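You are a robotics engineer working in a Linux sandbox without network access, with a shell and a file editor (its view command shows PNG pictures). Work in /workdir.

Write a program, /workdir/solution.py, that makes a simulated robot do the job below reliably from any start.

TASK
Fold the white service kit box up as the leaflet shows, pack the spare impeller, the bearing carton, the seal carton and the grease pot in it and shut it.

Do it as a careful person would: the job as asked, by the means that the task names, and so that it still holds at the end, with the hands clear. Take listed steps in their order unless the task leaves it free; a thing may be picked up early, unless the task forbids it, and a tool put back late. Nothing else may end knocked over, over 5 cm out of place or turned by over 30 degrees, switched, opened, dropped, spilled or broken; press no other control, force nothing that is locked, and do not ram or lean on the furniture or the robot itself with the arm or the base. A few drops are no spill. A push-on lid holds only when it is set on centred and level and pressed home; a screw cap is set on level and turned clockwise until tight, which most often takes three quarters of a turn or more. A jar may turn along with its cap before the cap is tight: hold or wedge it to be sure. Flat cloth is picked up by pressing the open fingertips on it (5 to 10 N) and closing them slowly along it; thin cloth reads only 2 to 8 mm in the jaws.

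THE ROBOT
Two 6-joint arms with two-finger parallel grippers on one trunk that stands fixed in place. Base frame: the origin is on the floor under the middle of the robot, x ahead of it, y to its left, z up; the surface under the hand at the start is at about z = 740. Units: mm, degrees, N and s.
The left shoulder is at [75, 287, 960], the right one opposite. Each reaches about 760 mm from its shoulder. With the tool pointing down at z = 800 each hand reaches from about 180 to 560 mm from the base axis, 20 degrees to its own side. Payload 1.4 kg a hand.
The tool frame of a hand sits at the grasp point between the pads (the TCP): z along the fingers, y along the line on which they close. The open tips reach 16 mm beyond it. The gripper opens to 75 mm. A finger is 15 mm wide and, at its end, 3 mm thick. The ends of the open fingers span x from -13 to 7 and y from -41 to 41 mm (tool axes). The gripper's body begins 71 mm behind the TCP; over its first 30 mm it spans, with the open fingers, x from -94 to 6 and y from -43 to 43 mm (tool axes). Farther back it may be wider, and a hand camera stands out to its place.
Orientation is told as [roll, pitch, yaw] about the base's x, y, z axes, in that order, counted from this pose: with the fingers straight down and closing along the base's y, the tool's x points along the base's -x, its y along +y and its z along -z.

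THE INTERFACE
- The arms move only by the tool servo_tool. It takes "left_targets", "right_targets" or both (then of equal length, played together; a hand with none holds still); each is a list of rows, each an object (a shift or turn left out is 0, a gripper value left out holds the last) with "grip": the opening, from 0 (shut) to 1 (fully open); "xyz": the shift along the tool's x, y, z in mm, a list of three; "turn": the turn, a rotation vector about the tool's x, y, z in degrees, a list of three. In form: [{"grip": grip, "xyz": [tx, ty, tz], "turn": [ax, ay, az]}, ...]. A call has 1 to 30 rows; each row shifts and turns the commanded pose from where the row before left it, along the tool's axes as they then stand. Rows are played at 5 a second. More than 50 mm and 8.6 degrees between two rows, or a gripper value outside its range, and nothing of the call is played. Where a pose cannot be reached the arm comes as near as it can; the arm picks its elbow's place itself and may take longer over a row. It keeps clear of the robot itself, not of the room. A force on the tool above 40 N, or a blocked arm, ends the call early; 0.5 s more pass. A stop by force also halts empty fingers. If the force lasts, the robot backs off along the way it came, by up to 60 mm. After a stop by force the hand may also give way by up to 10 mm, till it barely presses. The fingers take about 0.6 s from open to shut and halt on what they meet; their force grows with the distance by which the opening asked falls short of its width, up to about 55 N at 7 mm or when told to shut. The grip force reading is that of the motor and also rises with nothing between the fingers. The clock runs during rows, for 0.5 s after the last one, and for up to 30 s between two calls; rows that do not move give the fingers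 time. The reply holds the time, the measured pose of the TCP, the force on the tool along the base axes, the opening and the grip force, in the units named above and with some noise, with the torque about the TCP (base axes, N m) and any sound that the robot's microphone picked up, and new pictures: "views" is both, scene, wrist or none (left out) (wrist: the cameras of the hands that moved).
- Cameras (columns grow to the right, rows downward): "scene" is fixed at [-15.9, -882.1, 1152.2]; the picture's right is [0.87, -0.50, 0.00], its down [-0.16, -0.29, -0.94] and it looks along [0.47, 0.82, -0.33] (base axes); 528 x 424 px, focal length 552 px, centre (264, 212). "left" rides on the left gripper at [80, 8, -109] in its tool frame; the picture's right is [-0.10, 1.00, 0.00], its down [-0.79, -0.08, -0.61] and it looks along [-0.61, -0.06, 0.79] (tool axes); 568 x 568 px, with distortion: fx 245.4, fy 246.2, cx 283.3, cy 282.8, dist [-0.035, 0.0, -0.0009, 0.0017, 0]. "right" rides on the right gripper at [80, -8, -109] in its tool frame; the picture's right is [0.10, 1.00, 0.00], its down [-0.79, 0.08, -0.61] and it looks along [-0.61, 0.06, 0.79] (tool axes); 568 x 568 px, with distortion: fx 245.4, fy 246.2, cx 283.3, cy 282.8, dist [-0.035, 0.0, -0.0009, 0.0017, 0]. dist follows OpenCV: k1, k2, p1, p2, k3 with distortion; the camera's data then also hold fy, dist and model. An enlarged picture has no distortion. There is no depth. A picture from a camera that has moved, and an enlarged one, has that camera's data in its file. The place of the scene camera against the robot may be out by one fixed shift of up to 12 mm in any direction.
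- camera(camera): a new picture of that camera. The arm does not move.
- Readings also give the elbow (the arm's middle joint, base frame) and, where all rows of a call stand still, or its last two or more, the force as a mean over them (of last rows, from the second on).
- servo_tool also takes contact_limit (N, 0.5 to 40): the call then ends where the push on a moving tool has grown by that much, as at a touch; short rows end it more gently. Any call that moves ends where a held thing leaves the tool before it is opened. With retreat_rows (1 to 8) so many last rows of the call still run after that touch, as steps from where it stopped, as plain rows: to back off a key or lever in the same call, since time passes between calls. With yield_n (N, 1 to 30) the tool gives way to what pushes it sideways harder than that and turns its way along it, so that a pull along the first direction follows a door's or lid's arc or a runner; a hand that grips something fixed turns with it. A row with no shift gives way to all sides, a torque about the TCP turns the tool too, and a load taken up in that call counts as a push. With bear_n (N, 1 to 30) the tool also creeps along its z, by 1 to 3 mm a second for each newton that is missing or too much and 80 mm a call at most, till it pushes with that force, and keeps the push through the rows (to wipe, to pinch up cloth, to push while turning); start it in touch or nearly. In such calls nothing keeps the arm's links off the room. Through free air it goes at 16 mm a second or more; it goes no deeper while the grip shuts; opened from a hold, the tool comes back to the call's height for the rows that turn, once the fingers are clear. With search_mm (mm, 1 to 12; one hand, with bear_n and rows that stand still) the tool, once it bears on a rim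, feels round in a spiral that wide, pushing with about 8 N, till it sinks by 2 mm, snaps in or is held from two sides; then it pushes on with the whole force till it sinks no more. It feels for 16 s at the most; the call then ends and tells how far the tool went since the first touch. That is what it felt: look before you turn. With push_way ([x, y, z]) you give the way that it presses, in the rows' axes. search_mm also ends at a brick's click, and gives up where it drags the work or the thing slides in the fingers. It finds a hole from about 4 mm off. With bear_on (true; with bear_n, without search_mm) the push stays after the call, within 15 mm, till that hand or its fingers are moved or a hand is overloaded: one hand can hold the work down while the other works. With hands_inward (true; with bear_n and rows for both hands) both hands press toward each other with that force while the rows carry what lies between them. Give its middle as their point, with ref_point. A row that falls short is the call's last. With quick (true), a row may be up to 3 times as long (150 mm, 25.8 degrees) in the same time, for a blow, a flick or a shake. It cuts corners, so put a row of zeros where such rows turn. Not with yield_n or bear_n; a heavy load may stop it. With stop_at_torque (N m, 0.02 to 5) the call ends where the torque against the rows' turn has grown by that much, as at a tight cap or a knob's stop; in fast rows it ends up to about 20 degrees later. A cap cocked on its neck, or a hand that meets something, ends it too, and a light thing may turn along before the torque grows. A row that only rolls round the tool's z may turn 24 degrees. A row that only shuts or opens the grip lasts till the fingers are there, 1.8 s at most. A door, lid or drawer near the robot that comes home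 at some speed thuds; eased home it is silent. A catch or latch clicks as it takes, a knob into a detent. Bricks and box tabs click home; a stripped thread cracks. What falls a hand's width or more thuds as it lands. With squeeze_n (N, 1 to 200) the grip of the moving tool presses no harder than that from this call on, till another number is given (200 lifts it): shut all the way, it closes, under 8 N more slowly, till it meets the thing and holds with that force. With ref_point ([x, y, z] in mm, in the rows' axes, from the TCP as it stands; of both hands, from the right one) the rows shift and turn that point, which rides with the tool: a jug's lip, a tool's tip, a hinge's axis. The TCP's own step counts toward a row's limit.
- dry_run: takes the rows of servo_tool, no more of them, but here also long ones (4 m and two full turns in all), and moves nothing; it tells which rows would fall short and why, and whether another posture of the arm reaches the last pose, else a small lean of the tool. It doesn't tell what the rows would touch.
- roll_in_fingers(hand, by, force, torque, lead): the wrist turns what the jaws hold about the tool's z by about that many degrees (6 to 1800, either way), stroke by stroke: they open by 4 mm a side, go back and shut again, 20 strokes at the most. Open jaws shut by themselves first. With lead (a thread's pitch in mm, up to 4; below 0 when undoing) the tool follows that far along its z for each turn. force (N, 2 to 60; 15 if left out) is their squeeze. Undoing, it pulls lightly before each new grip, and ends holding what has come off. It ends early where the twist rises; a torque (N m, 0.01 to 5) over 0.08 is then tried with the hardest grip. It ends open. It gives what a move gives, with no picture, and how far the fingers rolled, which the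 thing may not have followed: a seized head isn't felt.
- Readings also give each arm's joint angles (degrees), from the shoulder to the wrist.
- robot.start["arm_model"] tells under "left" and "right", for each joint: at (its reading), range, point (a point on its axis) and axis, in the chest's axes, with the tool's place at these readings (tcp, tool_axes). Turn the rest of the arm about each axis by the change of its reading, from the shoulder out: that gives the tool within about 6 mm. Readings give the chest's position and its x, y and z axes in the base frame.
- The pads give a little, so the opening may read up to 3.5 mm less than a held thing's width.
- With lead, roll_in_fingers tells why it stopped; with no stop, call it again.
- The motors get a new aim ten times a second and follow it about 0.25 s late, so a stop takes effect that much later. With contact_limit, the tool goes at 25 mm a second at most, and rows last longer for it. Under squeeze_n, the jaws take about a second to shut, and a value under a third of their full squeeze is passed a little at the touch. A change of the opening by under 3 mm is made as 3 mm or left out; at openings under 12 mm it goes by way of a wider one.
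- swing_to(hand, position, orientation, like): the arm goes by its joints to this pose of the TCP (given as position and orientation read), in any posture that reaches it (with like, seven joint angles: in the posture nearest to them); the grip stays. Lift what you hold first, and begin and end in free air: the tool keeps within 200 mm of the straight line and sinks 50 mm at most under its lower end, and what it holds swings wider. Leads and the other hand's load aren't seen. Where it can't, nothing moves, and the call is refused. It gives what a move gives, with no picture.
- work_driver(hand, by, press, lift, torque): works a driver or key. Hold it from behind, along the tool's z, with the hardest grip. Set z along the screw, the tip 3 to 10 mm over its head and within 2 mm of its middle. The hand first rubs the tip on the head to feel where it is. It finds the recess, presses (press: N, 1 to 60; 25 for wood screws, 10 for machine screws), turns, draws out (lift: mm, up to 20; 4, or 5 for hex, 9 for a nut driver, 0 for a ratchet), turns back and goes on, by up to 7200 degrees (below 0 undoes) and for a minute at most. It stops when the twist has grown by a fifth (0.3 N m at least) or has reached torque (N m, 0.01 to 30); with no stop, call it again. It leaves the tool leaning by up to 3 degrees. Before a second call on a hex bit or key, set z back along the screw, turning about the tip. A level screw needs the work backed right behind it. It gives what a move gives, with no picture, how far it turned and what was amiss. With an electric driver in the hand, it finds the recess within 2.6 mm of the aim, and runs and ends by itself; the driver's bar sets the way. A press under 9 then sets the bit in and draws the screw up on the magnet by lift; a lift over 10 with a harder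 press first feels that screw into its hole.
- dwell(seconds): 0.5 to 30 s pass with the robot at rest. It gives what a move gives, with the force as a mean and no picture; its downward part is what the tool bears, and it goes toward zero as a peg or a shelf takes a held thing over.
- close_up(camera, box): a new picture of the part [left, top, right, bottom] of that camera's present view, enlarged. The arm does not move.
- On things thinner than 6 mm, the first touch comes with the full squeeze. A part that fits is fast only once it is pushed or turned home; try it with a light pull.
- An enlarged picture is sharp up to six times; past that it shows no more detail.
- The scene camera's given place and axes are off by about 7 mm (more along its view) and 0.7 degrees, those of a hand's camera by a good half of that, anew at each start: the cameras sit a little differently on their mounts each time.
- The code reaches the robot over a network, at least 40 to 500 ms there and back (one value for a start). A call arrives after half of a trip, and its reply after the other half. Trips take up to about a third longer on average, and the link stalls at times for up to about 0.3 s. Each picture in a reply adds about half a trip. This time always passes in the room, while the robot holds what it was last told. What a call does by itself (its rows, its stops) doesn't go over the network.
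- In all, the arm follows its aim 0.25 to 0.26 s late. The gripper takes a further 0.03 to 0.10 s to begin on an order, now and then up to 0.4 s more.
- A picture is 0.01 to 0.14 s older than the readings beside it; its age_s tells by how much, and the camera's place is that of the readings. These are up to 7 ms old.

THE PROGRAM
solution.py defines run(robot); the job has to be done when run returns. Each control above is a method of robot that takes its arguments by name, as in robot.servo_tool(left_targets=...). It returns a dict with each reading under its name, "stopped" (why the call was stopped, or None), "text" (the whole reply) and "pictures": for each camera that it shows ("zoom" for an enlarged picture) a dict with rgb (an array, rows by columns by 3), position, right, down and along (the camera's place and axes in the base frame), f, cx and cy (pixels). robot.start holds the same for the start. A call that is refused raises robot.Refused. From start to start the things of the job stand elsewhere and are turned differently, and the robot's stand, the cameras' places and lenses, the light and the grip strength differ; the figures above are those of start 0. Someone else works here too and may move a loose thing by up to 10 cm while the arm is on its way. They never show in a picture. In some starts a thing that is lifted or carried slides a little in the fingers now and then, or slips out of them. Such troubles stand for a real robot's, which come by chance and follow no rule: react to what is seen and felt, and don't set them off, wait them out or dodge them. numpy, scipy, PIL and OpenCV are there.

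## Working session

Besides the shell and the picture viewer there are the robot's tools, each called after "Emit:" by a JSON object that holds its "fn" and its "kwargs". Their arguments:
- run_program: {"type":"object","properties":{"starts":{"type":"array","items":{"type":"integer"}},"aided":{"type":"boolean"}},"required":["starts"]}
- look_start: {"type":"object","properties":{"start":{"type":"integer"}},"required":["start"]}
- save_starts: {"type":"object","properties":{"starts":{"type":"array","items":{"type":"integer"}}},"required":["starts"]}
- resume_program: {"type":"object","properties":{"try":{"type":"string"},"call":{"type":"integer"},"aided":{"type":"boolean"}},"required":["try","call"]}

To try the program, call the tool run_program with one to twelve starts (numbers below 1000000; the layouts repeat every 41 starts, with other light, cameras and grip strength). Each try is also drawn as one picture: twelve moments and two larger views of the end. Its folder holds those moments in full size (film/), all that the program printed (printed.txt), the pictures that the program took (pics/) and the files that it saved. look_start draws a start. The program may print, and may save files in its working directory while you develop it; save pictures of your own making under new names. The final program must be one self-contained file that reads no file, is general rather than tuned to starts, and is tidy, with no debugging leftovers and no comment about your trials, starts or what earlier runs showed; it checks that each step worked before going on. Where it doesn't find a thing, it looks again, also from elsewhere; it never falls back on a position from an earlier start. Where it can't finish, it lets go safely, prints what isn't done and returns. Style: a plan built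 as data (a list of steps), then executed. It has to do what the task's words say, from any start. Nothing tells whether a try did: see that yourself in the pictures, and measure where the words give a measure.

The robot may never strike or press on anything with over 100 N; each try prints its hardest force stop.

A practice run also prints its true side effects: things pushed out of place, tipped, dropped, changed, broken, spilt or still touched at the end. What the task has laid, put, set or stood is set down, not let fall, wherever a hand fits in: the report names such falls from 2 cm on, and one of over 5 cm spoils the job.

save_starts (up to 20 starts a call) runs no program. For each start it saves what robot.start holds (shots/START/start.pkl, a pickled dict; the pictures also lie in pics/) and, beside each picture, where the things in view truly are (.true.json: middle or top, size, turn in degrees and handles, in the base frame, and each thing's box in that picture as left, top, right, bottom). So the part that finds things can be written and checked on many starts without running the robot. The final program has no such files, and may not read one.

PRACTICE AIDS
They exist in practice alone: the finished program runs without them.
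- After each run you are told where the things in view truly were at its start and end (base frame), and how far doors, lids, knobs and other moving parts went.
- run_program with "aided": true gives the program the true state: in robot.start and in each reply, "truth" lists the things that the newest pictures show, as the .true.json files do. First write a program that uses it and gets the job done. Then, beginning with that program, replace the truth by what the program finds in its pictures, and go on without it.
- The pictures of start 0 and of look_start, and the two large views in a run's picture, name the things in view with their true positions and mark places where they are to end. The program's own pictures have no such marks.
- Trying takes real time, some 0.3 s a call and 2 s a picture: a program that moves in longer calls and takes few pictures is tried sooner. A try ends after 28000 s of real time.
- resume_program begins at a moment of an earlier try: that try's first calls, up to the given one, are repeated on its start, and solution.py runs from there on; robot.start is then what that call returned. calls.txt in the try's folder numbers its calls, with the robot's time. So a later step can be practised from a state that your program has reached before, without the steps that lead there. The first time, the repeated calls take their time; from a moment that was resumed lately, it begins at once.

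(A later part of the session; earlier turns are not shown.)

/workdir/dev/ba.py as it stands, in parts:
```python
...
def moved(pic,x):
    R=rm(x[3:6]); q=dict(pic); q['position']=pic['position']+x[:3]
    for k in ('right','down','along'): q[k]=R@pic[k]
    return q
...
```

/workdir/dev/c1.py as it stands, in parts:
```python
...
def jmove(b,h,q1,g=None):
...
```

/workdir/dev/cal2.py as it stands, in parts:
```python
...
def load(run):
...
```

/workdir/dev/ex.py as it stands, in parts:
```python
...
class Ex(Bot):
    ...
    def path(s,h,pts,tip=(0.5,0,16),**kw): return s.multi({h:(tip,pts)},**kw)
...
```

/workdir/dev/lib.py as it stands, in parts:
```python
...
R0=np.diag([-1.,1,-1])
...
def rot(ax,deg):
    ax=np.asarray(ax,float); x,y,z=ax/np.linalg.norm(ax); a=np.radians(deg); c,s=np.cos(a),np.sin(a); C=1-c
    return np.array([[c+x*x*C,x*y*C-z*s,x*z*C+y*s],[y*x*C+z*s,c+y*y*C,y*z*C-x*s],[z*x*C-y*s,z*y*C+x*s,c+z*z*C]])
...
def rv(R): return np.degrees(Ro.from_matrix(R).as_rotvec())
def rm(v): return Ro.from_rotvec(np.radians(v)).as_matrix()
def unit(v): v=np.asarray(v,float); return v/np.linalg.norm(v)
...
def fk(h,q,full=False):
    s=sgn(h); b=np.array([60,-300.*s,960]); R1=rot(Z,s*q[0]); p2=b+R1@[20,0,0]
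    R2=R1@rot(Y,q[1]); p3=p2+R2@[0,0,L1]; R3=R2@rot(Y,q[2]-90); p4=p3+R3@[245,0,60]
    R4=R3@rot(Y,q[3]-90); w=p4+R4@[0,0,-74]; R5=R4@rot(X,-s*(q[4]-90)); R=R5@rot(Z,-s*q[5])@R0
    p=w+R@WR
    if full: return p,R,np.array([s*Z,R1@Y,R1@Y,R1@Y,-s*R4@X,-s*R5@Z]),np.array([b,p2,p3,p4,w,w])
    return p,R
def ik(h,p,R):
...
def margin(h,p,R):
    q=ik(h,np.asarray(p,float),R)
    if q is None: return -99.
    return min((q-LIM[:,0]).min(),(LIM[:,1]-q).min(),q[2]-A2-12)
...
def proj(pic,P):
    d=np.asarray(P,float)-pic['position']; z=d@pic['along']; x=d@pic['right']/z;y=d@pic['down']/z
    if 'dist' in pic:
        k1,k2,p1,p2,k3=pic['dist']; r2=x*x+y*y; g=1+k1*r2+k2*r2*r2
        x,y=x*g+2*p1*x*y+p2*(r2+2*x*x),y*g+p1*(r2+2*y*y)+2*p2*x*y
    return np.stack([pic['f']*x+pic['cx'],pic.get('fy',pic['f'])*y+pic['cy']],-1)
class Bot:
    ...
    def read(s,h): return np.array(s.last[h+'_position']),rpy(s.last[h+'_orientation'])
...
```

View /workdir/view/a.png

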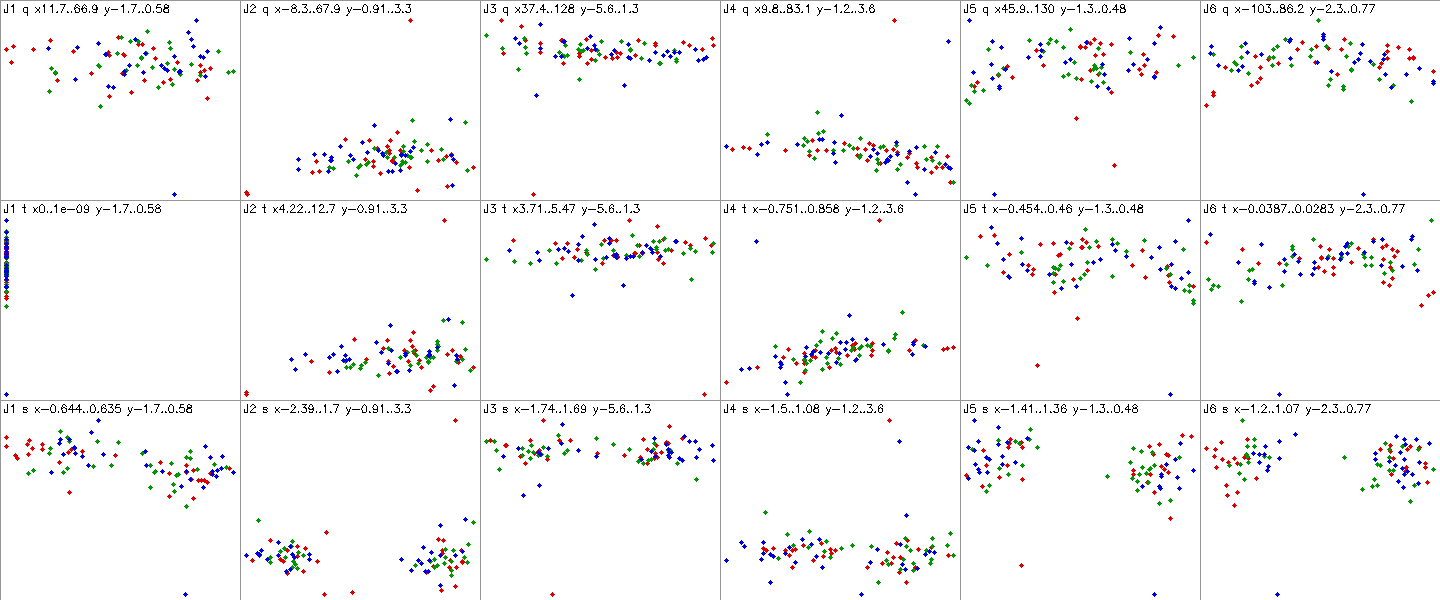

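```bash
cd /workdir/dev; cat > cal5.py <<'E'
from ba import *
A=pickle.load(open('cal2.pkl','rb'))
def tau(h,q):
    p,R,A,P=fk(h,q,True); ms=[(1.5,(P[1]+P[2])/2,2),(1.,(P[2]+P[3])/2,3),(.45,(P[3]+P[4])/2,4),(.4,P[4]+R@[0,0,20],5),(.7,P[4]+R@[8,0,85],6)]
    return np.array([sum(m*9.8e-3*np.cross(c-P[j],-Z)@A[j] for m,c,k in ms if j<k) for j in range(6)])
ds=[]
for i,(box,D) in enumerate(A):
    for d in D:
        if len(d['W'])<50 or d['res']>.25: continue
        d['i']=i; d['box']=box; d['t']=tau(d['h'],d['q']); d['s']=np.clip((d['qc']-d['q'])/.3,-1,1)
        p,R,Ax,P=fk(d['h'],d['q'],True); d['te']=(np.cross(Ax,p-P)@d['F']/1000+Ax@d['T'])*(d['tag']=='load')
        W=d['W']; d['side']=None
        f=lambda x:((proj(moved(d['pic'],x),d['W'])-d['m'])*d['n']).sum(1)
        r=f(d['x']); w=1/np.sqrt(1+(r/.3)**2); J=np.array([(f(d['x']+np.eye(6)[i]*1e-3)-r)/1e-3 for i in range(6)]).T*w[:,None]
        C=np.linalg.inv(J.T@J/.6**2); d['C']=C
        p=d['p']-d['pic']['position']; G=np.c_[np.eye(3),np.array([np.cross(e,p) for e in np.eye(3)]).T*np.pi/180]; d['G']=G
        d['L']=np.linalg.cholesky(np.linalg.inv(C+np.diag([.5,.5,.5,.1,.1,.1])**2)).T
        ds.append(d)
def err(d,X):
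    x=X[24+15*d['i']:][:15]; h=d['h']; dq=x[:6]+X[:6]*(d['t']+d['te'])+X[6:12]*d['s']+X[12:18]*np.tanh((d['t']+d['te'])/.1)
    p0,Ra=fk(h,d['q']); p1,Rb=fk(h,d['q']+dq); dR=Rb@Ra.T@rm(Ra@x[9:12]); pos=p1+Rb@(Ra.T@(d['pic']['position']-p0)+x[6:9])
    Rz=rot(Z,x[14]); c=d['box'][0]; cam=Rz@(d['pic']['position']+d['x'][:3]-c)*(1+X[18]/100)+c+[x[12],x[13],X[19]]
    return np.r_[cam-pos,rv(Rz@rm(d['x'][3:])@dR.T)]
pr=np.r_[[1]*6,[.3]*6,[.01]*6,1,1,1,1,1,1,np.tile([3]*6+[3]*3+[.3]*3+[.4]*3,3)]
X=np.zeros(len(pr))
o=least_squares(lambda X:np.concatenate([d['L']@err(d,X) for d in ds]+[X/pr]),X,loss='cauchy',f_scale=2,max_nfev=10); X=o.x
print(X[:6],X[6:12],X[12:18],X[18:20]); print(X[24:].reshape(3,-1))
E=np.array([d['G']@err(d,X) for d in ds]); n=np.linalg.norm(E,axis=1); print('tcp med',np.median(n),np.percentile(n,[75,90,100]),'rot',np.median([abs(err(d,X)[3:]) for d in ds],0))
for d,e in zip(ds,E):
    if d['tag']!='free' or np.linalg.norm(e)>3: print(d['i'],d['tag'],len(d['W']),d['q'].round(),e.round(1),np.sqrt(np.diag(d['G']@d['C']@d['G'].T)).round(1),d['F'].round() if d['tag']=='load' else '')
E
time python3 cal5.py
```

```text
[-0.06  0.07  0.02  0.31 -0.08 -0.13] [-0.22 -0.09 -0.02 -0.02 -0.12 -0.03] [-0.   -0.    0.    0.13  0.   -0.  ] [0.43 0.28]
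[[-0.01  0.11 -0.27 -0.63  0.36 -2.45 -0.61  0.8   0.29 -0.1  -0.28  0.46 -0.21  0.26 -0.67]
 [ 0.91 -0.66 -0.64 -0.9   1.3  -2.17 -0.73  0.85 -0.49 -0.07 -0.01  0.08  0.14  0.07 -0.56]
 [ 0.34 -1.11  0.89 -1.36  0.5   2.05  1.18 -0.77  0.32 -0.43 -0.55 -0.07  0.67 -0.6  -0.79]]
tcp med 2.226056632151436 [ 3.88  6.21 11.84] rot [0.11 0.13 0.14]
0 free 211 [ 61.  25.  97.  61. 110.  57.] [-0.6  2.9 -3. ] [0.1 0.4 0.3] 
0 again 180 [ 13.  -8. 128.  38.  86. -58.] [-0.5 -2.1 -0.5] [0.5 0.3 0.5] 
0 free 125 [ 42.  47.  56.  64. 101. -66.] [ 6.7 -6.6 -2.5] [1.1 1.  0.6] 
0 again 211 [ 36.  14. 119.  15.  94. -97.] [-1.2 -1.9 -0. ] [0.4 0.2 0.2] 
0 free 145 [58. 33. 91. 52. 88. 86.] [ 0.1  2.8 -3.3] [0.1 0.4 0.3] 
0 again 154 [40. 40. 78. 56. 93. 70.] [0.2 0.5 0.2] [0.1 0.3 0.2] 
0 again 219 [ 59.  42.  75.  69. 112.  48.] [-0.1  1.1 -1.7] [0.1 0.3 0.2] 
0 free 211 [ 12.  49.  68.  71.  63. -43.] [ 0.9 -2.3  3.9] [0.3 0.1 0.2] 
0 load 94 [ 32.  36. 114.   6.  82.  39.] [-0.9  0.6  0.6] [0.1 0.4 0.3] [ 2. -1.  1.]
0 load 95 [ 32.  36. 114.   7.  82.  39.] [-0.1  1.5 -0.1] [0.1 0.4 0.3] [ 4. -2.  5.]
0 load 95 [ 32.  36. 115.   7.  82.  39.] [ 1.5 -1.2  1.1] [0.1 0.4 0.3] [ 3. -2. 14.]
1 free 161 [ 45.  52.  44.  74.  93. -74.] [-1.1 -2.9  1.9] [0.5 0.4 0.3] 
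1 free 146 [ 67.  52.  75.  53. 130. -47.] [-2.1  0.8 -2.9] [0.4 0.4 0.2] 
1 free 167 [46. 47. 69. 65. 69. 36.] [ 1.8  5.  -0.6] [0.2 0.3 0.2] 
1 again 105 [ 44.  44.  76.  50.  92. -48.] [-0.3  0.7  1.5] [0.4 0.2 0.1] 
1 free 178 [34. 43. 83. 59. 60. 18.] [2.1 5.2 0.2] [0.2 0.2 0.2] 
1 again 169 [34. 46. 81. 58. 58. 18.] [2.2 5.  0.1] [0.2 0.2 0.2] 
1 free 98 [52. 44. 82. 58. 74. 13.] [ 2.5  4.6 -0.8] [0.1 0.6 0.4] 
1 free 162 [ 41.  26. 112.  38.  54.  41.] [ 0.9  7.2 -1.4] [0.2 0.3 0.4] 
1 free 196 [ 23.  33. 107.  41.  48.  -2.] [0.9 6.6 1. ] [0.1 0.1 0.3] 
1 again 215 [ 22.  30. 107.  40.  46.  -0.] [0.5 6.3 0. ] [0.1 0.1 0.3] 
1 free 175 [35. 39. 99. 23. 52. 68.] [-0.8  8.4 -1.2] [0.2 0.2 0.1] 
1 free 81 [ 51.  44.  67.  53.  94. -80.] [-2.  -3.1  0.4] [1.1 0.8 0.6] 
1 free 141 [ 24.  32. 113.  36.  49.  11.] [0.2 7.2 1. ] [0.2 0.3 0.6] 
1 again 153 [ 24.  29. 114.  35.  47.  11.] [ 0.6  7.3 -0.1] [0.2 0.1 0.5] 
1 free 136 [49. 41. 76. 48. 82. 53.] [ 0.3  6.  -0.7] [0.4 0.3 0.2] 
1 load 98 [ 46.  37. 113.   6.  87.  53.] [-2.9 11.4 -0.6] [0.2 0.6 0.4] [0. 0. 4.]
1 load 99 [ 46.  38. 113.   6.  87.  53.] [-3.3 11.3 -0.9] [0.1 0.4 0.2] [ 2. -1.  7.]
2 free 182 [ 54.  18. 111.  41.  98.  25.] [-3.  -0.3 -1. ] [0.2 0.2 0.2] 
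2 again 184 [ 40.  20. 115.  21.  49.  86.] [-0.5 -0.8  0.6] [0.5 0.4 0.2] 
2 free 95 [53. 60. 58. 81. 56. 28.] [4.6 7.3 6. ] [0.8 1.  0.9] 
2 again 169 [  58.   44.   68.   62.  117. -100.] [-1.1 -0.4 -0.9] [0.4 0.5 0.3] 
2 free 203 [ 34.   9. 125.  33.  73. -92.] [3.  3.5 0.5] [0.2 0.1 0.2] 
2 free 139 [ 60.  60.  51.  80. 115.  -6.] [-2.8  1.8 -2.9] [0.4 0.3 0.1] 
2 again 143 [ 60.  61.  49.  81. 115.  -6.] [-4.1  1.1 -3.1] [0.4 0.3 0.1] 
2 free 115 [ 57.  31. 108.  20.  90. -73.] [ 1.6  2.1 -3. ] [0.5 0.4 0.5] 
2 free 134 [ 60.  45.  59.  77. 108. -33.] [-3.3  1.4 -1.8] [0.8 0.3 0.2] 
2 free 169 [ 22.  19.  95.  71.  74. -57.] [0.7 3.2 2. ] [0.6 0.2 0.4] 
2 free 154 [54. 38. 81. 58. 94. 44.] [-3.3 -1.  -1.8] [0.2 0.3 0.1] 
2 again 140 [54. 37. 81. 57. 96. 45.] [-3.1 -1.3 -1.6] [0.2 0.3 0.1] 
real	0m11.016s
user	0m12.011s
sys	0m0.040s
```

```bash
cd /workdir/dev; python3 - <<'E'
s=open('cal5.py').read()
s=s.replace("""o=least_squares(lambda X:np.concatenate([d['L']@err(d,X) for d in ds]+[X/pr]),X,loss='cauchy',f_scale=2,max_nfev=10); X=o.x""","""w=np.ones(len(ds))
for it in range(7):
    f=lambda X:np.concatenate([wi*d['L']@err(d,X) for wi,d in zip(w,ds)]+[X/pr])
    r=f(X); J=np.array([(f(X+e*1e-3)-r)/1e-3 for e in np.eye(len(X))]).T; X=X-np.linalg.lstsq(J,r,rcond=None)[0]
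    w=1/np.sqrt(1+(np.array([np.linalg.norm(d['L']@err(d,X)) for d in ds])/4)**2)""")
s=s.replace("if d['tag']!='free' or np.linalg.norm(e)>3","if d['tag']=='load' or np.linalg.norm(e)>2.8")
open('cal5.py','w').write(s)
E
time python3 cal5.py
```

```text
[ 0.17  0.09 -0.    0.48 -0.1  -0.51] [-0.2  -0.09 -0.   -0.01 -0.12 -0.02] [-0.   -0.    0.    0.01  0.   -0.  ] [0.36 1.07]
[[-0.01 -0.6   0.1  -0.42  0.3  -3.01 -1.35  0.11  1.92 -0.1  -0.3   0.04 -0.6   0.59 -0.82]
 [ 0.81 -1.01  0.68 -1.95  1.13 -2.59 -2.78  2.59 -6.66 -0.16  0.09 -0.04  0.44 -0.37 -0.76]
 [ 0.33 -0.88  1.01 -1.82  0.51  2.31  3.65 -1.49 -2.77 -0.38 -0.57  0.03  0.76 -0.84 -0.57]]
tcp med 1.4200204471744005 [ 2.12  2.98 10.96] rot [0.11 0.16 0.13]
0 free 211 [ 61.  25.  97.  61. 110.  57.] [-0.9  1.6 -3. ] [0.1 0.4 0.3] 
0 free 125 [ 42.  47.  56.  64. 101. -66.] [ 6.5 -6.4 -2.5] [1.1 1.  0.6] 
0 free 145 [58. 33. 91. 52. 88. 86.] [-0.2  2.4 -3. ] [0.1 0.4 0.3] 
0 free 211 [ 12.  49.  68.  71.  63. -43.] [ 1.9 -1.3  3.6] [0.3 0.1 0.2] 
0 load 94 [ 32.  36. 114.   6.  82.  39.] [-0.9  0.3  0.8] [0.1 0.4 0.3] [ 2. -1.  1.]
0 load 95 [ 32.  36. 114.   7.  82.  39.] [-0.3  0.9  0. ] [0.1 0.4 0.3] [ 4. -2.  5.]
0 load 95 [ 32.  36. 115.   7.  82.  39.] [ 1.4 -1.4  0.8] [0.1 0.4 0.3] [ 3. -2. 14.]
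1 free 146 [ 67.  52.  75.  53. 130. -47.] [ 1.4  1.8 -2. ] [0.4 0.4 0.2] 
1 free 186 [63. 48. 53. 78. 95. 16.] [-2.4  0.  -1.9] [0.2 0.4 0.4] 
1 free 86 [ 52.  48.  75.  39.  84. -68.] [ 2.  -4.2 -1.8] [1.  2.3 0.8] 
1 free 81 [ 51.  44.  67.  53.  94. -80.] [-0.6 -2.8 -0.5] [1.1 0.8 0.6] 
1 load 98 [ 46.  37. 113.   6.  87.  53.] [-0.4  3.2 -1.9] [0.2 0.6 0.4] [0. 0. 4.]
1 load 99 [ 46.  38. 113.   6.  87.  53.] [-0.7  2.4 -2.3] [0.1 0.4 0.2] [ 2. -1.  7.]
2 free 95 [53. 60. 58. 81. 56. 28.] [5.2 6.8 6.9] [0.8 1.  0.9] 
real	0m9.737s
user	0m10.596s
sys	0m0.044s
```

```bash
cd /workdir/dev; cat > cal6.py <<'E'
exec(open('cal5.py').read().split('def err')[0])
def fkx(h,q,g):
    s=sgn(h); b=np.array([60,-300.*s,960])+g[0:3]; R1=rm([g[3],g[4],0])@rot(Z,s*q[0]); p2=b+R1@[20+g[5],g[6],0]
    R2=R1@rm([g[7],0,0])@rot(Y,q[1]); p3=p2+R2@[0,0,L1+g[8]]; R3=R2@rm([g[9],0,g[10]])@rot(Y,q[2]-90); p4=p3+R3@[245+g[11],0,60]
    R4=R3@rm([g[12],0,g[13]])@rot(Y,q[3]-90); w=p4+R4@[g[14],0,-74+g[15]]; R5=R4@rm([0,0,g[16]])@rot(X_,-s*(q[4]-90)); w=w+R5@[g[17],g[18],0]; R=R5@rm([0,g[19],0])@rot(Z,-s*q[5])@R0
    return w+R@WR,R
X_=np.eye(3)[0]
def err(d,X):
    x=X[24+35*d['i']:][:35]; h=d['h']; dq=x[:6]+X[:6]*(d['t']+d['te'])+X[6:12]*d['s']
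    p0,Ra=d.setdefault('fk',fk(h,d['q'])); p1,Rb=fkx(h,d['q']+dq,x[15:]); dR=Rb@Ra.T@rm(Ra@x[9:12]); pos=p1+Rb@(Ra.T@(d['pic']['position']-p0)+x[6:9])
    Rz=rot(Z,x[14]); c=d['box'][0]; cam=Rz@(d['pic']['position']+d['x'][:3]-c)*(1+X[18]/100)+c+[x[12],x[13],X[19]]
    return np.r_[cam-pos,rv(Rz@rm(d['x'][3:])@dR.T)]
for name,gp in (('base',[2,2,2,1,1]+[1e-3]*15),('all',[2,2,2,1,1,1,1,.5,1,.5,.5,1,.5,.5,1,1,.5,1,1,.5])):
  pr=np.r_[[1]*6,[.3]*6,[.01]*6,1,1,1,1,1,1,np.tile([3]*6+[3]*3+[.3]*3+[.4]*3+gp,3)]
  X=np.zeros(len(pr)); w=np.ones(len(ds))
  for it in range(5):
    f=lambda X:np.concatenate([wi*d['L']@err(d,X) for wi,d in zip(w,ds)]+[X/pr])
    r=f(X); J=np.array([(f(X+e*1e-3)-r)/1e-3 for e in np.eye(len(X))]).T; X=X-np.linalg.lstsq(J,r,rcond=None)[0]
    w=1/np.sqrt(1+(np.array([np.linalg.norm(d['L']@err(d,X)) for d in ds])/4)**2)
  print(name,X[:6],X[6:12],X[18:20]); print(X[24:].reshape(3,-1).round(1))
  E=np.array([d['G']@err(d,X) for d in ds]); n=np.linalg.norm(E,axis=1); print('tcp med',np.median(n),np.percentile(n,[75,90,100]),'rot',np.median([abs(err(d,X)[3:]) for d in ds],0))
E
time python3 cal6.py
```

```text
base [ 0.11  0.05 -0.    0.56  0.52  0.37] [-0.19 -0.07  0.01 -0.02 -0.09 -0.05] [0.11 0.78]
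[[-0.2  0.4  0.6 -0.8 -0.7 -2.8 -1.9  0.4  1.9 -0.  -0.2  0.  -0.   0.1 -0.5  0.7 -2.3 -0.7  0.3 -1.4  0.  -0.   0.  -0.   0.   0.   0.   0.   0.   0.  -0.   0.   0.
   0.  -0. ]
 [ 0.7  0.4  0.6 -2.   0.2 -2.2 -2.9  3.  -5.6 -0.   0.2 -0.   0.1 -0.  -0.4 -1.8  0.1 -0.5  0.  -1.4  0.  -0.   0.  -0.   0.   0.   0.  -0.   0.  -0.   0.   0.  -0.
   0.  -0. ]
 [ 0.2  0.1  0.3 -1.3 -0.2  2.4  3.1 -1.3 -1.4 -0.4 -0.5  0.   0.1 -0.1 -0.3 -2.8  1.7 -2.   0.2 -0.9  0.  -0.   0.  -0.   0.   0.  -0.  -0.   0.  -0.  -0.   0.  -0.
   0.  -0. ]]
tcp med 0.6252067476228662 [ 0.97  1.46 11.39] rot [0.05 0.07 0.06]
all [ 0.2   0.05 -0.01  0.6   0.54  1.11] [-0.2  -0.07  0.01 -0.02 -0.09 -0.06] [0.09 0.58]
[[-0.1  0.3  0.8 -0.7 -0.7 -2.9 -1.9  0.4  1.8 -0.  -0.1  0.  -0.   0.1 -0.5  0.5 -2.2 -0.7  0.3 -1.4  0.5 -0.4 -0.2 -0.3 -0.   0.1 -0.2  0.1  0.1  0.2 -0.3  0.1  0.2
   0.4 -0.1]
 [ 0.7  0.5  0.6 -2.   0.1 -2.3 -3.   3.  -5.3 -0.1  0.2 -0.   0.1 -0.  -0.4 -1.7  0.2 -0.  -0.  -1.4  0.2 -0.2  0.1 -0.2  0.1  0.   0.4  0.  -0.1 -0.2  0.8  0.2 -0.2
   0.2 -0.1]
 [ 0.2  0.1  0.4 -1.2 -0.3  2.4  3.  -1.3 -1.6 -0.4 -0.4  0.   0.1 -0.1 -0.3 -2.5  1.3 -1.7  0.1 -0.9  0.2 -0.1 -0.1  0.   0.1 -0.  -0.3  0.1  0.1 -0.2 -0.5  0.1 -0.2
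   0.1 -0.1]]
tcp med 0.5943509351250442 [ 0.87  1.23 11.62] rot [0.05 0.08 0.06]
real	0m27.080s
user	0m28.273s
sys	0m0.036s
```

```bash
cd /workdir
ls runs/016_start11/film | head -20; python3 -c "
import cv2,numpy as np,glob
f=sorted(glob.glob('runs/016_start11/film/*.png')); print([cv2.imread(x).shape for x in f][-3:])
a=cv2.imread('runs/016_start11/film.png'); print(a.shape)"
```

```text
00_0s.png
01_14s.png
02_31s.png
03_41s.png
04_58s.png
05_68s.png
06_87s.png
07_101s.png
08_112s.png
09_130s.png
10_163s.png
11_176s.png
[(400, 640, 3), (400, 640, 3), (400, 640, 3)]
(1000, 1280, 3)
```

View /workdir/runs/016_start11/film.png

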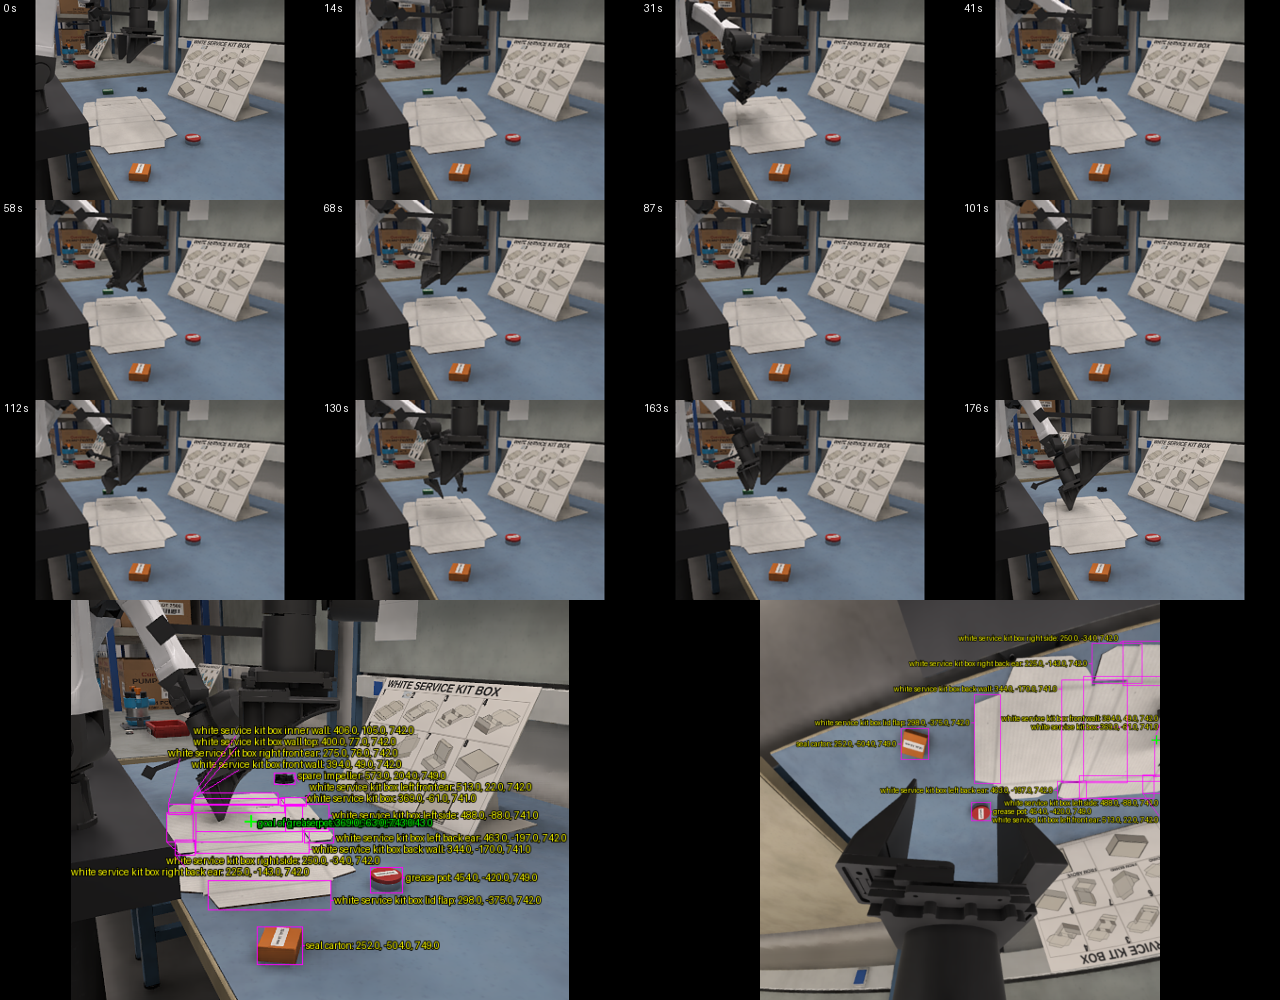

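```bash
cd /workdir; cat > dev/col.py <<'E'
from lib import *
def segdist(A,B):
    a0,a1,b0,b1=A[:,None,0],A[:,None,1],B[None,:,0],B[None,:,1]; d1=a1-a0; d2=b1-b0; r=a0-b0
    a=(d1*d1).sum(-1)+1e-9; e=(d2*d2).sum(-1)+1e-9; f=(d2*r).sum(-1); c=(d1*r).sum(-1); b=(d1*d2).sum(-1)
    s=np.clip((b*f-c*e)/(a*e-b*b+1e-6),0,1); t=np.clip((b*s+f)/e,0,1); s=np.clip((b*t-c)/a,0,1)
    v=r+d1*s[...,None]-d2*t[...,None]; return np.linalg.norm(v,axis=-1),v
HAND=np.array([[[0,0,12],[-5,0,-50]],[[0,0,12],[-80,0,-45]],[[-10,-30,-70],[-10,30,-70]],[[-80,-30,-70],[-80,30,-70]],[[-44,0,-100],[-44,0,-170]],[[0,0,-90],[85,0,-115]]],float)
RAD=np.array([12,12,22,22,32,15,35,35,35.])
def caps(h,q):
    p,R,A,P=fk(h,q,True); return np.concatenate([HAND@R.T+p,[[P[4],P[3]],[P[3],P[2]],[P[2],P[1]]]])
def gap(ql,qr):
    d,v=segdist(caps('left',ql),caps('right',qr)); d=d-RAD[:,None]-RAD[None]; i=np.unravel_index(d.argmin(),d.shape); return d[i],unit(v[i]),i
E
cat > dev/c2.py <<'E'
import sys,re; sys.path.insert(0,'/workdir/dev')
from col import *
def run(robot):
    rng=np.random.default_rng(int(abs(robot.start['left_position'][0])*10)); b=Bot(robot); out=[]
    def rows(h,poses):
        p0,Ra=b.cmd[h]; o=[]
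        for p,R in poses: o.append({'xyz':(Ra.T@(p-p0)).tolist(),'turn':rv(Ra.T@R).tolist()}); p0,Ra=p,R
        return o
    def rand(h,lo,hi):
        while 1:
            p=rng.uniform(lo,hi); R=rm([*rng.uniform(-50,50,2),0])@rot(Z,rng.uniform(-180,180))@R0
            if margin(h,p,R)>8: return p,R
    def lead(h,pose):
        q0=ik(h,*b.cmd[h]); q1=ik(h,*pose); return [fk(h,q0+(q1-q0)*k/4) for k in (1,2,3,4)]
    t0=time.time()
    while len(out)<420:
        if len(out)%3:
            L=rand('left',[330,-40,760],[500,220,860]); Rr=rand('right',[330,-220,760],[500,40,860]); g,v,i=gap(ik('left',*L),ik('right',*Rr))
            if not 55<g<80: continue
            W={'left':lead('left',L)+[(L[0]-v*2*k,L[1]) for k in range(1,27)],'right':lead('right',Rr)+[(Rr[0]+v*2*k,Rr[1]) for k in range(1,27)]}
        else:
            L=rand('left',[290,0,750],[400,300,860]); c=caps('left',ik('left',*L))[:7]
            if not 230<c[...,0].min()<260: continue
            W={'left':lead('left',L)+[(L[0]-X*6*k,L[1]) for k in range(1,27)]}
        try: t=robot.dry_run(**{h+'_targets':rows(h,w) for h,w in W.items()})['text']
        except robot.Refused as e: print(e); continue
        out.append((W,t))
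        if len(out)<5: print(t[:330])
    pickle.dump(out,open('col.pkl','wb')); print(time.time()-t0)
E
cp dev/c2.py solution.py
```

```text
(no output)
```

Emit:
{"fn": "run_program", "kwargs": {"starts": [3]}}

```text
start 3: the program ran to its end; ended at 114 s after 420 calls; force stops 0; side effects: none; picture: runs/017_start3/film.png
truly, at the start (base frame, mm): white service kit box middle [457.0, 82.0, 741.0], turned 128.0 degrees; spare impeller middle [501.0, 423.0, 749.0], turned -58.0 degrees; white service kit box inside top [456.0, 81.0, 743.0], turned 128.0 degrees; bearing carton middle [406.0, 441.0, 748.0], turned 98.0 degrees; seal carton middle [560.0, -317.0, 749.0], turned -85.0 degrees; grease pot middle [629.0, -109.0, 749.0], turned -165.0 degrees; white service kit box right side middle [382.0, 178.0, 741.0], turned to 0.0 degrees (shut 90.0, open 0.0); white service kit box right back ear middle [294.0, 109.0, 741.0], turned to 0.0 degrees (shut 90.0, open 0.0); white service kit box right front ear middle [470.0, 247.0, 741.0], turned to -0.0 degrees (shut 90.0, open 0.0); white service kit box right lid wing middle [213.0, 32.0, 741.0], turned to 0.0 degrees (shut 90.0, open 0.0); white service kit box back wall middle [369.0, 13.0, 741.0], turned to -0.0 degrees (shut 90.0, open 0.0); white service kit box front wall middle [546.0, 151.0, 741.0], turned to -0.0 degrees (shut 90.0, open 0.0); white service kit box wall top middle [568.0, 169.0, 741.0], turned to -0.0 degrees (shut 90.0, open 0.0); white service kit box left lid wing middle [351.0, -144.0, 741.0], turned to 0.0 degrees (shut 90.0, open 0.0); white service kit box inner wall middle [591.0, 186.0, 741.0], turned to -0.0 degrees (shut 90.0, open 0.0);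 white service kit box lid middle [285.0, -53.0, 741.0], turned to -0.0 degrees (shut 90.0, open 0.0)
truly, at the end (base frame, mm): white service kit box middle [457.0, 82.0, 741.0], turned 128.0 degrees; spare impeller middle [501.0, 423.0, 749.0], turned -58.0 degrees; white service kit box inside top [456.0, 81.0, 743.0], turned 128.0 degrees; bearing carton middle [406.0, 441.0, 748.0], turned 98.0 degrees; seal carton middle [560.0, -317.0, 749.0], turned -85.0 degrees; grease pot middle [629.0, -109.0, 749.0], turned -165.0 degrees; white service kit box right side middle [382.0, 178.0, 741.0], turned to 0.0 degrees (shut 90.0, open 0.0); white service kit box right back ear middle [294.0, 109.0, 741.0], turned to 0.0 degrees (shut 90.0, open 0.0); white service kit box right front ear middle [470.0, 247.0, 741.0], turned to -0.0 degrees (shut 90.0, open 0.0); white service kit box right lid wing middle [213.0, 32.0, 741.0], turned to 0.0 degrees (shut 90.0, open 0.0); white service kit box back wall middle [369.0, 13.0, 741.0], turned to -0.0 degrees (shut 90.0, open 0.0); white service kit box front wall middle [546.0, 151.0, 741.0], turned to -0.0 degrees (shut 90.0, open 0.0); white service kit box wall top middle [568.0, 169.0, 741.0], turned to -0.0 degrees (shut 90.0, open 0.0); white service kit box left lid wing middle [351.0, -144.0, 741.0], turned to 0.0 degrees (shut 90.0, open 0.0); white service kit box inner wall middle [591.0, 186.0, 741.0], turned to -0.0 degrees (shut 90.0, open 0.0); white service kit box lid middle [285.0, -53.0, 741.0], turned to -0.0 degrees (shut 90.0, open 0.0)
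truly, parts that move: white service kit box right side turns from 90 (shut) to 0 (open) degrees: 0 at the start, 0 to 0 on the way, 0 at the end; white service kit box right back ear turns from 90 (shut) to 0 (open) degrees: 0 at the start, 0 to 0 on the way, 0 at the end; white service kit box right front ear turns from 90 (shut) to 0 (open) degrees: -0 at the start, -0 to -0 on the way, -0 at the end; white service kit box right lid wing turns from 90 (shut) to 0 (open) degrees: 0 at the start, 0 to 0 on the way, 0 at the end; white service kit box back wall turns from 90 (shut) to 0 (open) degrees: -0 at the start, -0 to -0 on the way, -0 at the end; white service kit box front wall turns from 90 (shut) to 0 (open) degrees: -0 at the start, -0 to -0 on the way, -0 at the end; white service kit box wall top turns from 90 (shut) to 0 (open) degrees: -0 at the start, -0 to -0 on the way, -0 at the end; white service kit box left lid wing turns from 90 (shut) to 0 (open) degrees: 0 at the start, 0 to 0 on the way, 0 at the end
left hand would fall short: row 24, 25, 26, 27, 28, 29, 30 (row 24: the arm would meet the robot's body; short by 6.0 mm and 0.0 degrees; no clear posture reaches the last pose from here)
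every row is in reach
every row is in reach
left hand would fall short: row 21, 22, 23, 24, 25, 26, 27, 28, 29, 30 (row 21: the arm would meet the robot's body; short by 6.0 mm and 0.0 degrees; no clear posture reaches the last pose from here)
173.95535683631897
```

```bash
cd /workdir/dev; cat > col2.py <<'E'
from col import *
import re,collections
D=pickle.load(open('../runs/017_start3/col.pkl','rb'))
AA=[];BB=[];free=[]
for W,t in D:
    m=re.findall(r'row (\d+): ([^;]*);',t)
    if not m:
        if len(W)==2: free.append(gap(ik('left',*W['left'][-1]),ik('right',*W['right'][-1])))
        continue
    k,why=min((int(a),b) for a,b in m)
    if k<=5: continue
    q={h:ik(h,(w[k-1][0]+w[k-2][0])/2,w[k-1][1]) for h,w in W.items()}
    if 'other arm' in why and len(W)==2: AA.append((q['left'],q['right']))
    elif 'body' in why and len(W)==1: BB.append(q['left'])
print(len(AA),len(BB),len(free),np.percentile([f[0] for f in free],[0,50,100]))
S=collections.defaultdict(list)
for a in AA: g,v,i=gap(*a); S[tuple(sorted(map(int,i)))].append(round(g))
for k in sorted(S): print(k,sorted(S[k]))
S=collections.defaultdict(list)
for q in BB:
    c=caps('left',q)[:7]; x=c[...,0]-RAD[:7,None]; i=np.unravel_index(x.argmin(),x.shape); S[tuple(map(int,i))].append((round(x[i]),round(c[i][2])))
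for k in sorted(S): print(k,sorted(S[k],key=lambda a:a[1]))
pickle.dump((AA,BB),open('col2.pkl','wb'))
E
python3 col2.py
```

```text
Traceback (most recent call last):
  File "/workdir/dev/col2.py", line 8, in <module>
    if len(W)==2: free.append(gap(ik('left',*W['left'][-1]),ik('right',*W['right'][-1])))
                              ~~~^^^^^^^^^^^^^^^^^^^^^^^^^^^^^^^^^^^^^^^^^^^^^^^^^^^^^^^
  File "/workdir/dev/col.py", line 12, in gap
    d,v=segdist(caps('left',ql),caps('right',qr)); d=d-RAD[:,None]-RAD[None]; i=np.unravel_index(d.argmin(),d.shape); return d[i],unit(v[i]),i
                                ~~~~^^^^^^^^^^^^
  File "/workdir/dev/col.py", line 10, in caps
    p,R,A,P=fk(h,q,True); return np.concatenate([HAND@R.T+p,[[P[4],P[3]],[P[3],P[2]],[P[2],P[1]]]])
            ~~^^^^^^^^^^
  File "/workdir/dev/lib.py", line 18, in fk
    s=sgn(h); b=np.array([60,-300.*s,960]); R1=rot(Z,s*q[0]); p2=b+R1@[20,0,0]
                                                       ~^^^
TypeError: 'NoneType' object is not subscriptable
```

```bash
cd /workdir/dev; sed -i "s/if len(W)==2: free.append/if len(W)==2 and all(margin(h,*W[h][-1])>0 for h in W): free.append/" col2.py; python3 col2.py
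```

```text
0 129 256 [-49.57 -32.46  -6.31]
(2, 0) [(175, 824)]
(3, 0) [(147, 755), (169, 796), (167, 808), (172, 837), (177, 840), (174, 846), (176, 856), (158, 887), (107, 891), (147, 891), (115, 926)]
(3, 1) [(173, 820), (170, 846), (161, 863)]
(5, 1) [(141, 762), (166, 802), (169, 804), (162, 807), (162, 813), (166, 814), (165, 815), (165, 815), (163, 818), (163, 821), (168, 824), (163, 825), (173, 828), (167, 830), (155, 830), (173, 834), (161, 837), (165, 837), (170, 838), (166, 842), (172, 842), (171, 844), (166, 848), (166, 848), (175, 851), (155, 852), (164, 857), (159, 862), (165, 863), (147, 865), (99, 869), (147, 869), (148, 870), (142, 873), (94, 874), (121, 874), (143, 875), (109, 876), (70, 879), (99, 879), (100, 884), (104, 885), (143, 890), (96, 891), (149, 893), (101, 893), (110, 896), (125, 900), (81, 902), (128, 904), (95, 906), (147, 906), (112, 908), (138, 909), (100, 909), (73, 910), (67, 910), (143, 911), (94, 911), (128, 912), (94, 913), (101, 916), (127, 919), (155, 921), (131, 921), (130, 928), (113, 930), (121, 932), (125, 936), (74, 937), (81, 941), (118, 941), (65, 942), (83, 943), (80, 965), (105, 967), (134, 972), (118, 975)]
(6, 0) [(157, 866), (143, 918), (135, 921), (128, 927), (128, 939), (166, 973)]
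(6, 1) [(165, 895), (124, 924), (152, 933), (124, 944), (119, 950), (146, 958), (115, 960), (129, 971), (148, 974), (111, 981), (131, 984), (118, 984), (116, 988), (120, 988), (113, 1011), (157, 1016), (150, 1023), (138, 1025), (127, 1030), (103, 1032), (103, 1033), (169, 1039), (132, 1040), (166, 1044), (86, 1052), (80, 1058), (159, 1059), (110, 1076), (104, 1083), (134, 1086)]
```

```bash
cd /workdir
cat > dev/c3.py <<'E'
import sys,re; sys.path.insert(0,'/workdir/dev')
from col import *
from c1 import jmove
def run(robot):
    rng=np.random.default_rng(1); b=Bot(robot); out=[]
    def rows(h,poses):
        p0,Ra=b.cmd[h]; o=[]
        for p,R in poses: o.append({'xyz':(Ra.T@(p-p0)).tolist(),'turn':rv(Ra.T@R).tolist()}); p0,Ra=p,R
        return o
    def rand(h,lo,hi):
        while 1:
            p=rng.uniform(lo,hi); R=rm([*rng.uniform(-45,45,2),0])@rot(Z,rng.uniform(-180,180))@R0
            if margin(h,p,R)>8: return p,R
    def lead(h,pose):
        q0=ik(h,*b.cmd[h]); q1=ik(h,*pose); return [fk(h,q0+(q1-q0)*k/4) for k in (1,2,3,4)]
    jmove(b,'left',ik('left',np.array([300,380.,930]),R0),0)
    for n in range(20):
        while 1:
            Rr=rand('right',[350,-60,830],[450,0,850])
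            try: jmove(b,'right',ik('right',*Rr),0); break
            except RuntimeError: pass
        while len(out)<16*(n+1):
            L=rand('left',[300,-40,800],[500,260,900]); g,v,i=gap(ik('left',*L),ik('right',*Rr))
            if not 55<g<80 or margin('left',L[0]-v*104,L[1])<1: continue
            W={'left':lead('left',L)+[(L[0]-v*4*k,L[1]) for k in range(1,27)]}
            t=robot.dry_run(**{h+'_targets':rows(h,w) for h,w in W.items()})['text']
            out.append((dict(W,right=[Rr]*30),t))
    pickle.dump(out,open('col.pkl','wb'))
E
cp dev/c3.py solution.py
```

```text
(no output)
```

Emit:
{"fn": "run_program", "kwargs": {"starts": [9]}}

```text
start 9: the program ran to its end; ended at 159 s after 372 calls; force stops 0; side effects: none; picture: runs/018_start9/film.png
truly, at the start (base frame, mm): white service kit box middle [279.0, 80.0, 741.0], turned 161.0 degrees; spare impeller middle [522.0, 451.0, 749.0], turned 126.0 degrees; white service kit box inside top [279.0, 78.0, 743.0], turned 161.0 degrees; bearing carton middle [294.0, 429.0, 748.0], turned 76.0 degrees; seal carton middle [505.0, -390.0, 749.0], turned -115.0 degrees; grease pot middle [458.0, -271.0, 749.0], turned -111.0 degrees; white service kit box wall top middle [326.0, 213.0, 741.0], turned to -0.0 degrees (shut 90.0, open 0.0); white service kit box inner wall middle [335.0, 240.0, 741.0], turned to -0.0 degrees (shut 90.0, open 0.0); white service kit box front wall middle [316.0, 186.0, 741.0], turned to -0.0 degrees (shut 90.0, open 0.0); white service kit box left front ear middle [431.0, 146.0, 741.0], turned to -0.0 degrees (shut 90.0, open 0.0); white service kit box left side middle [394.0, 40.0, 741.0], turned to 0.0 degrees (shut 90.0, open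 0.0); white service kit box back wall middle [242.0, -26.0, 741.0], turned to -0.0 degrees (shut 90.0, open 0.0); white service kit box right front ear middle [201.0, 226.0, 741.0], turned to -0.0 degrees (shut 90.0, open 0.0); white service kit box lid middle [207.0, -127.0, 741.0], turned to -0.0 degrees (shut 90.0, open 0.0); white service kit box left back ear middle [358.0, -66.0, 741.0], turned to 0.0 degrees (shut 90.0, open 0.0); white service kit box left lid wing middle [311.0, -167.0, 741.0], turned to 0.0 degrees (shut 90.0, open 0.0)
truly, at the end (base frame, mm): white service kit box middle [279.0, 80.0, 741.0], turned 161.0 degrees; spare impeller middle [522.0, 451.0, 749.0], turned 126.0 degrees; white service kit box inside top [279.0, 78.0, 743.0], turned 161.0 degrees; bearing carton middle [294.0, 429.0, 748.0], turned 76.0 degrees; seal carton middle [505.0, -390.0, 749.0], turned -115.0 degrees; grease pot middle [458.0, -271.0, 749.0], turned -111.0 degrees; white service kit box left back ear middle [358.0, -66.0, 741.0], turned to 0.0 degrees (shut 90.0, open 0.0); white service kit box left side middle [394.0, 40.0, 741.0], turned to 0.0 degrees (shut 90.0, open 0.0); white service kit box left lid wing middle [311.0, -167.0, 741.0], turned to 0.0 degrees (shut 90.0, open 0.0); white service kit box back wall middle [242.0, -26.0, 741.0], turned to -0.0 degrees (shut 90.0, open 0.0); white service kit box lid middle [207.0, -127.0, 741.0], turned to -0.0 degrees (shut 90.0, open 0.0); white service kit box left front ear middle [431.0, 146.0, 741.0], turned to -0.0 degrees (shut 90.0, open 0.0); white service kit box inner wall middle [335.0, 240.0, 741.0], turned to -0.0 degrees (shut 90.0, open 0.0); white service kit box wall top middle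 [326.0, 213.0, 741.0], turned to -0.0 degrees (shut 90.0, open 0.0); white service kit box front wall middle [316.0, 186.0, 741.0], turned to -0.0 degrees (shut 90.0, open 0.0); white service kit box right front ear middle [201.0, 226.0, 741.0], turned to -0.0 degrees (shut 90.0, open 0.0)
truly, parts that move: white service kit box wall top turns from 90 (shut) to 0 (open) degrees: -0 at the start, -0 to -0 on the way, -0 at the end; white service kit box inner wall turns from 90 (shut) to 0 (open) degrees: -0 at the start, -0 to -0 on the way, -0 at the end; white service kit box front wall turns from 90 (shut) to 0 (open) degrees: -0 at the start, -0 to -0 on the way, -0 at the end; white service kit box left front ear turns from 90 (shut) to 0 (open) degrees: -0 at the start, -0 to -0 on the way, -0 at the end; white service kit box left side turns from 90 (shut) to 0 (open) degrees: 0 at the start, 0 to 0 on the way, 0 at the end; white service kit box back wall turns from 90 (shut) to 0 (open) degrees: -0 at the start, -0 to -0 on the way, -0 at the end; white service kit box right front ear turns from 90 (shut) to 0 (open) degrees: -0 at the start, -0 to -0 on the way, -0 at the end; white service kit box lid turns from 90 (shut) to 0 (open) degrees: -0 at the start, -0 to -0 on the way, -0 at the end
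```

```bash
cd /workdir/dev; sed -i "s#017_start3#018_start9#" col2.py; python3 col2.py
```

```text
145 0 166 [-43.86 -30.87 -16.06]
(0, 1) [-3, -1]
(0, 2) [-10, 28, 44]
(0, 3) [-21, -19, -18, -18]
(0, 5) [-19]
(1, 1) [-22]
(1, 2) [-33, -33, -32, -24, 10]
(1, 3) [-4, 14, 15, 37]
(2, 2) [-30, -23, -7, 7, 10, 11]
(2, 3) [-33, -33, -31, -31, -29, -27, -24, -24, -24, -23, -23, -22, -21, -18, -14, -13, -12, -5, -4, 21, 24, 32, 44, 44]
(2, 5) [-30]
(2, 6) [-7, 2, 8, 36, 44]
(3, 3) [-38, -36, -35, -32, -24, -23, -19, -18, -15, -13, -12, -11, -4, -4, -1, 0, 3, 4, 6, 9, 15, 21, 27, 30, 38]
(3, 4) [41]
(3, 5) [-35, -35, -23, -21, -20, -14, 12, 24, 48, 48]
(3, 6) [-16, -10, -8, -5, -4, 0, 3, 3, 4, 4, 5, 5, 12, 12, 12, 13, 13, 22, 22, 27, 32, 35, 38, 40, 42, 44, 50]
(5, 5) [15, 33]
(5, 6) [-14, -14, -10, -9, -8, -7, -3, -3, -1, 3, 4, 9, 13, 20, 20, 33, 39, 48, 50]
(5, 7) [5]
(6, 6) [29, 63]
(6, 7) [-3]
(7, 7) [46]
```

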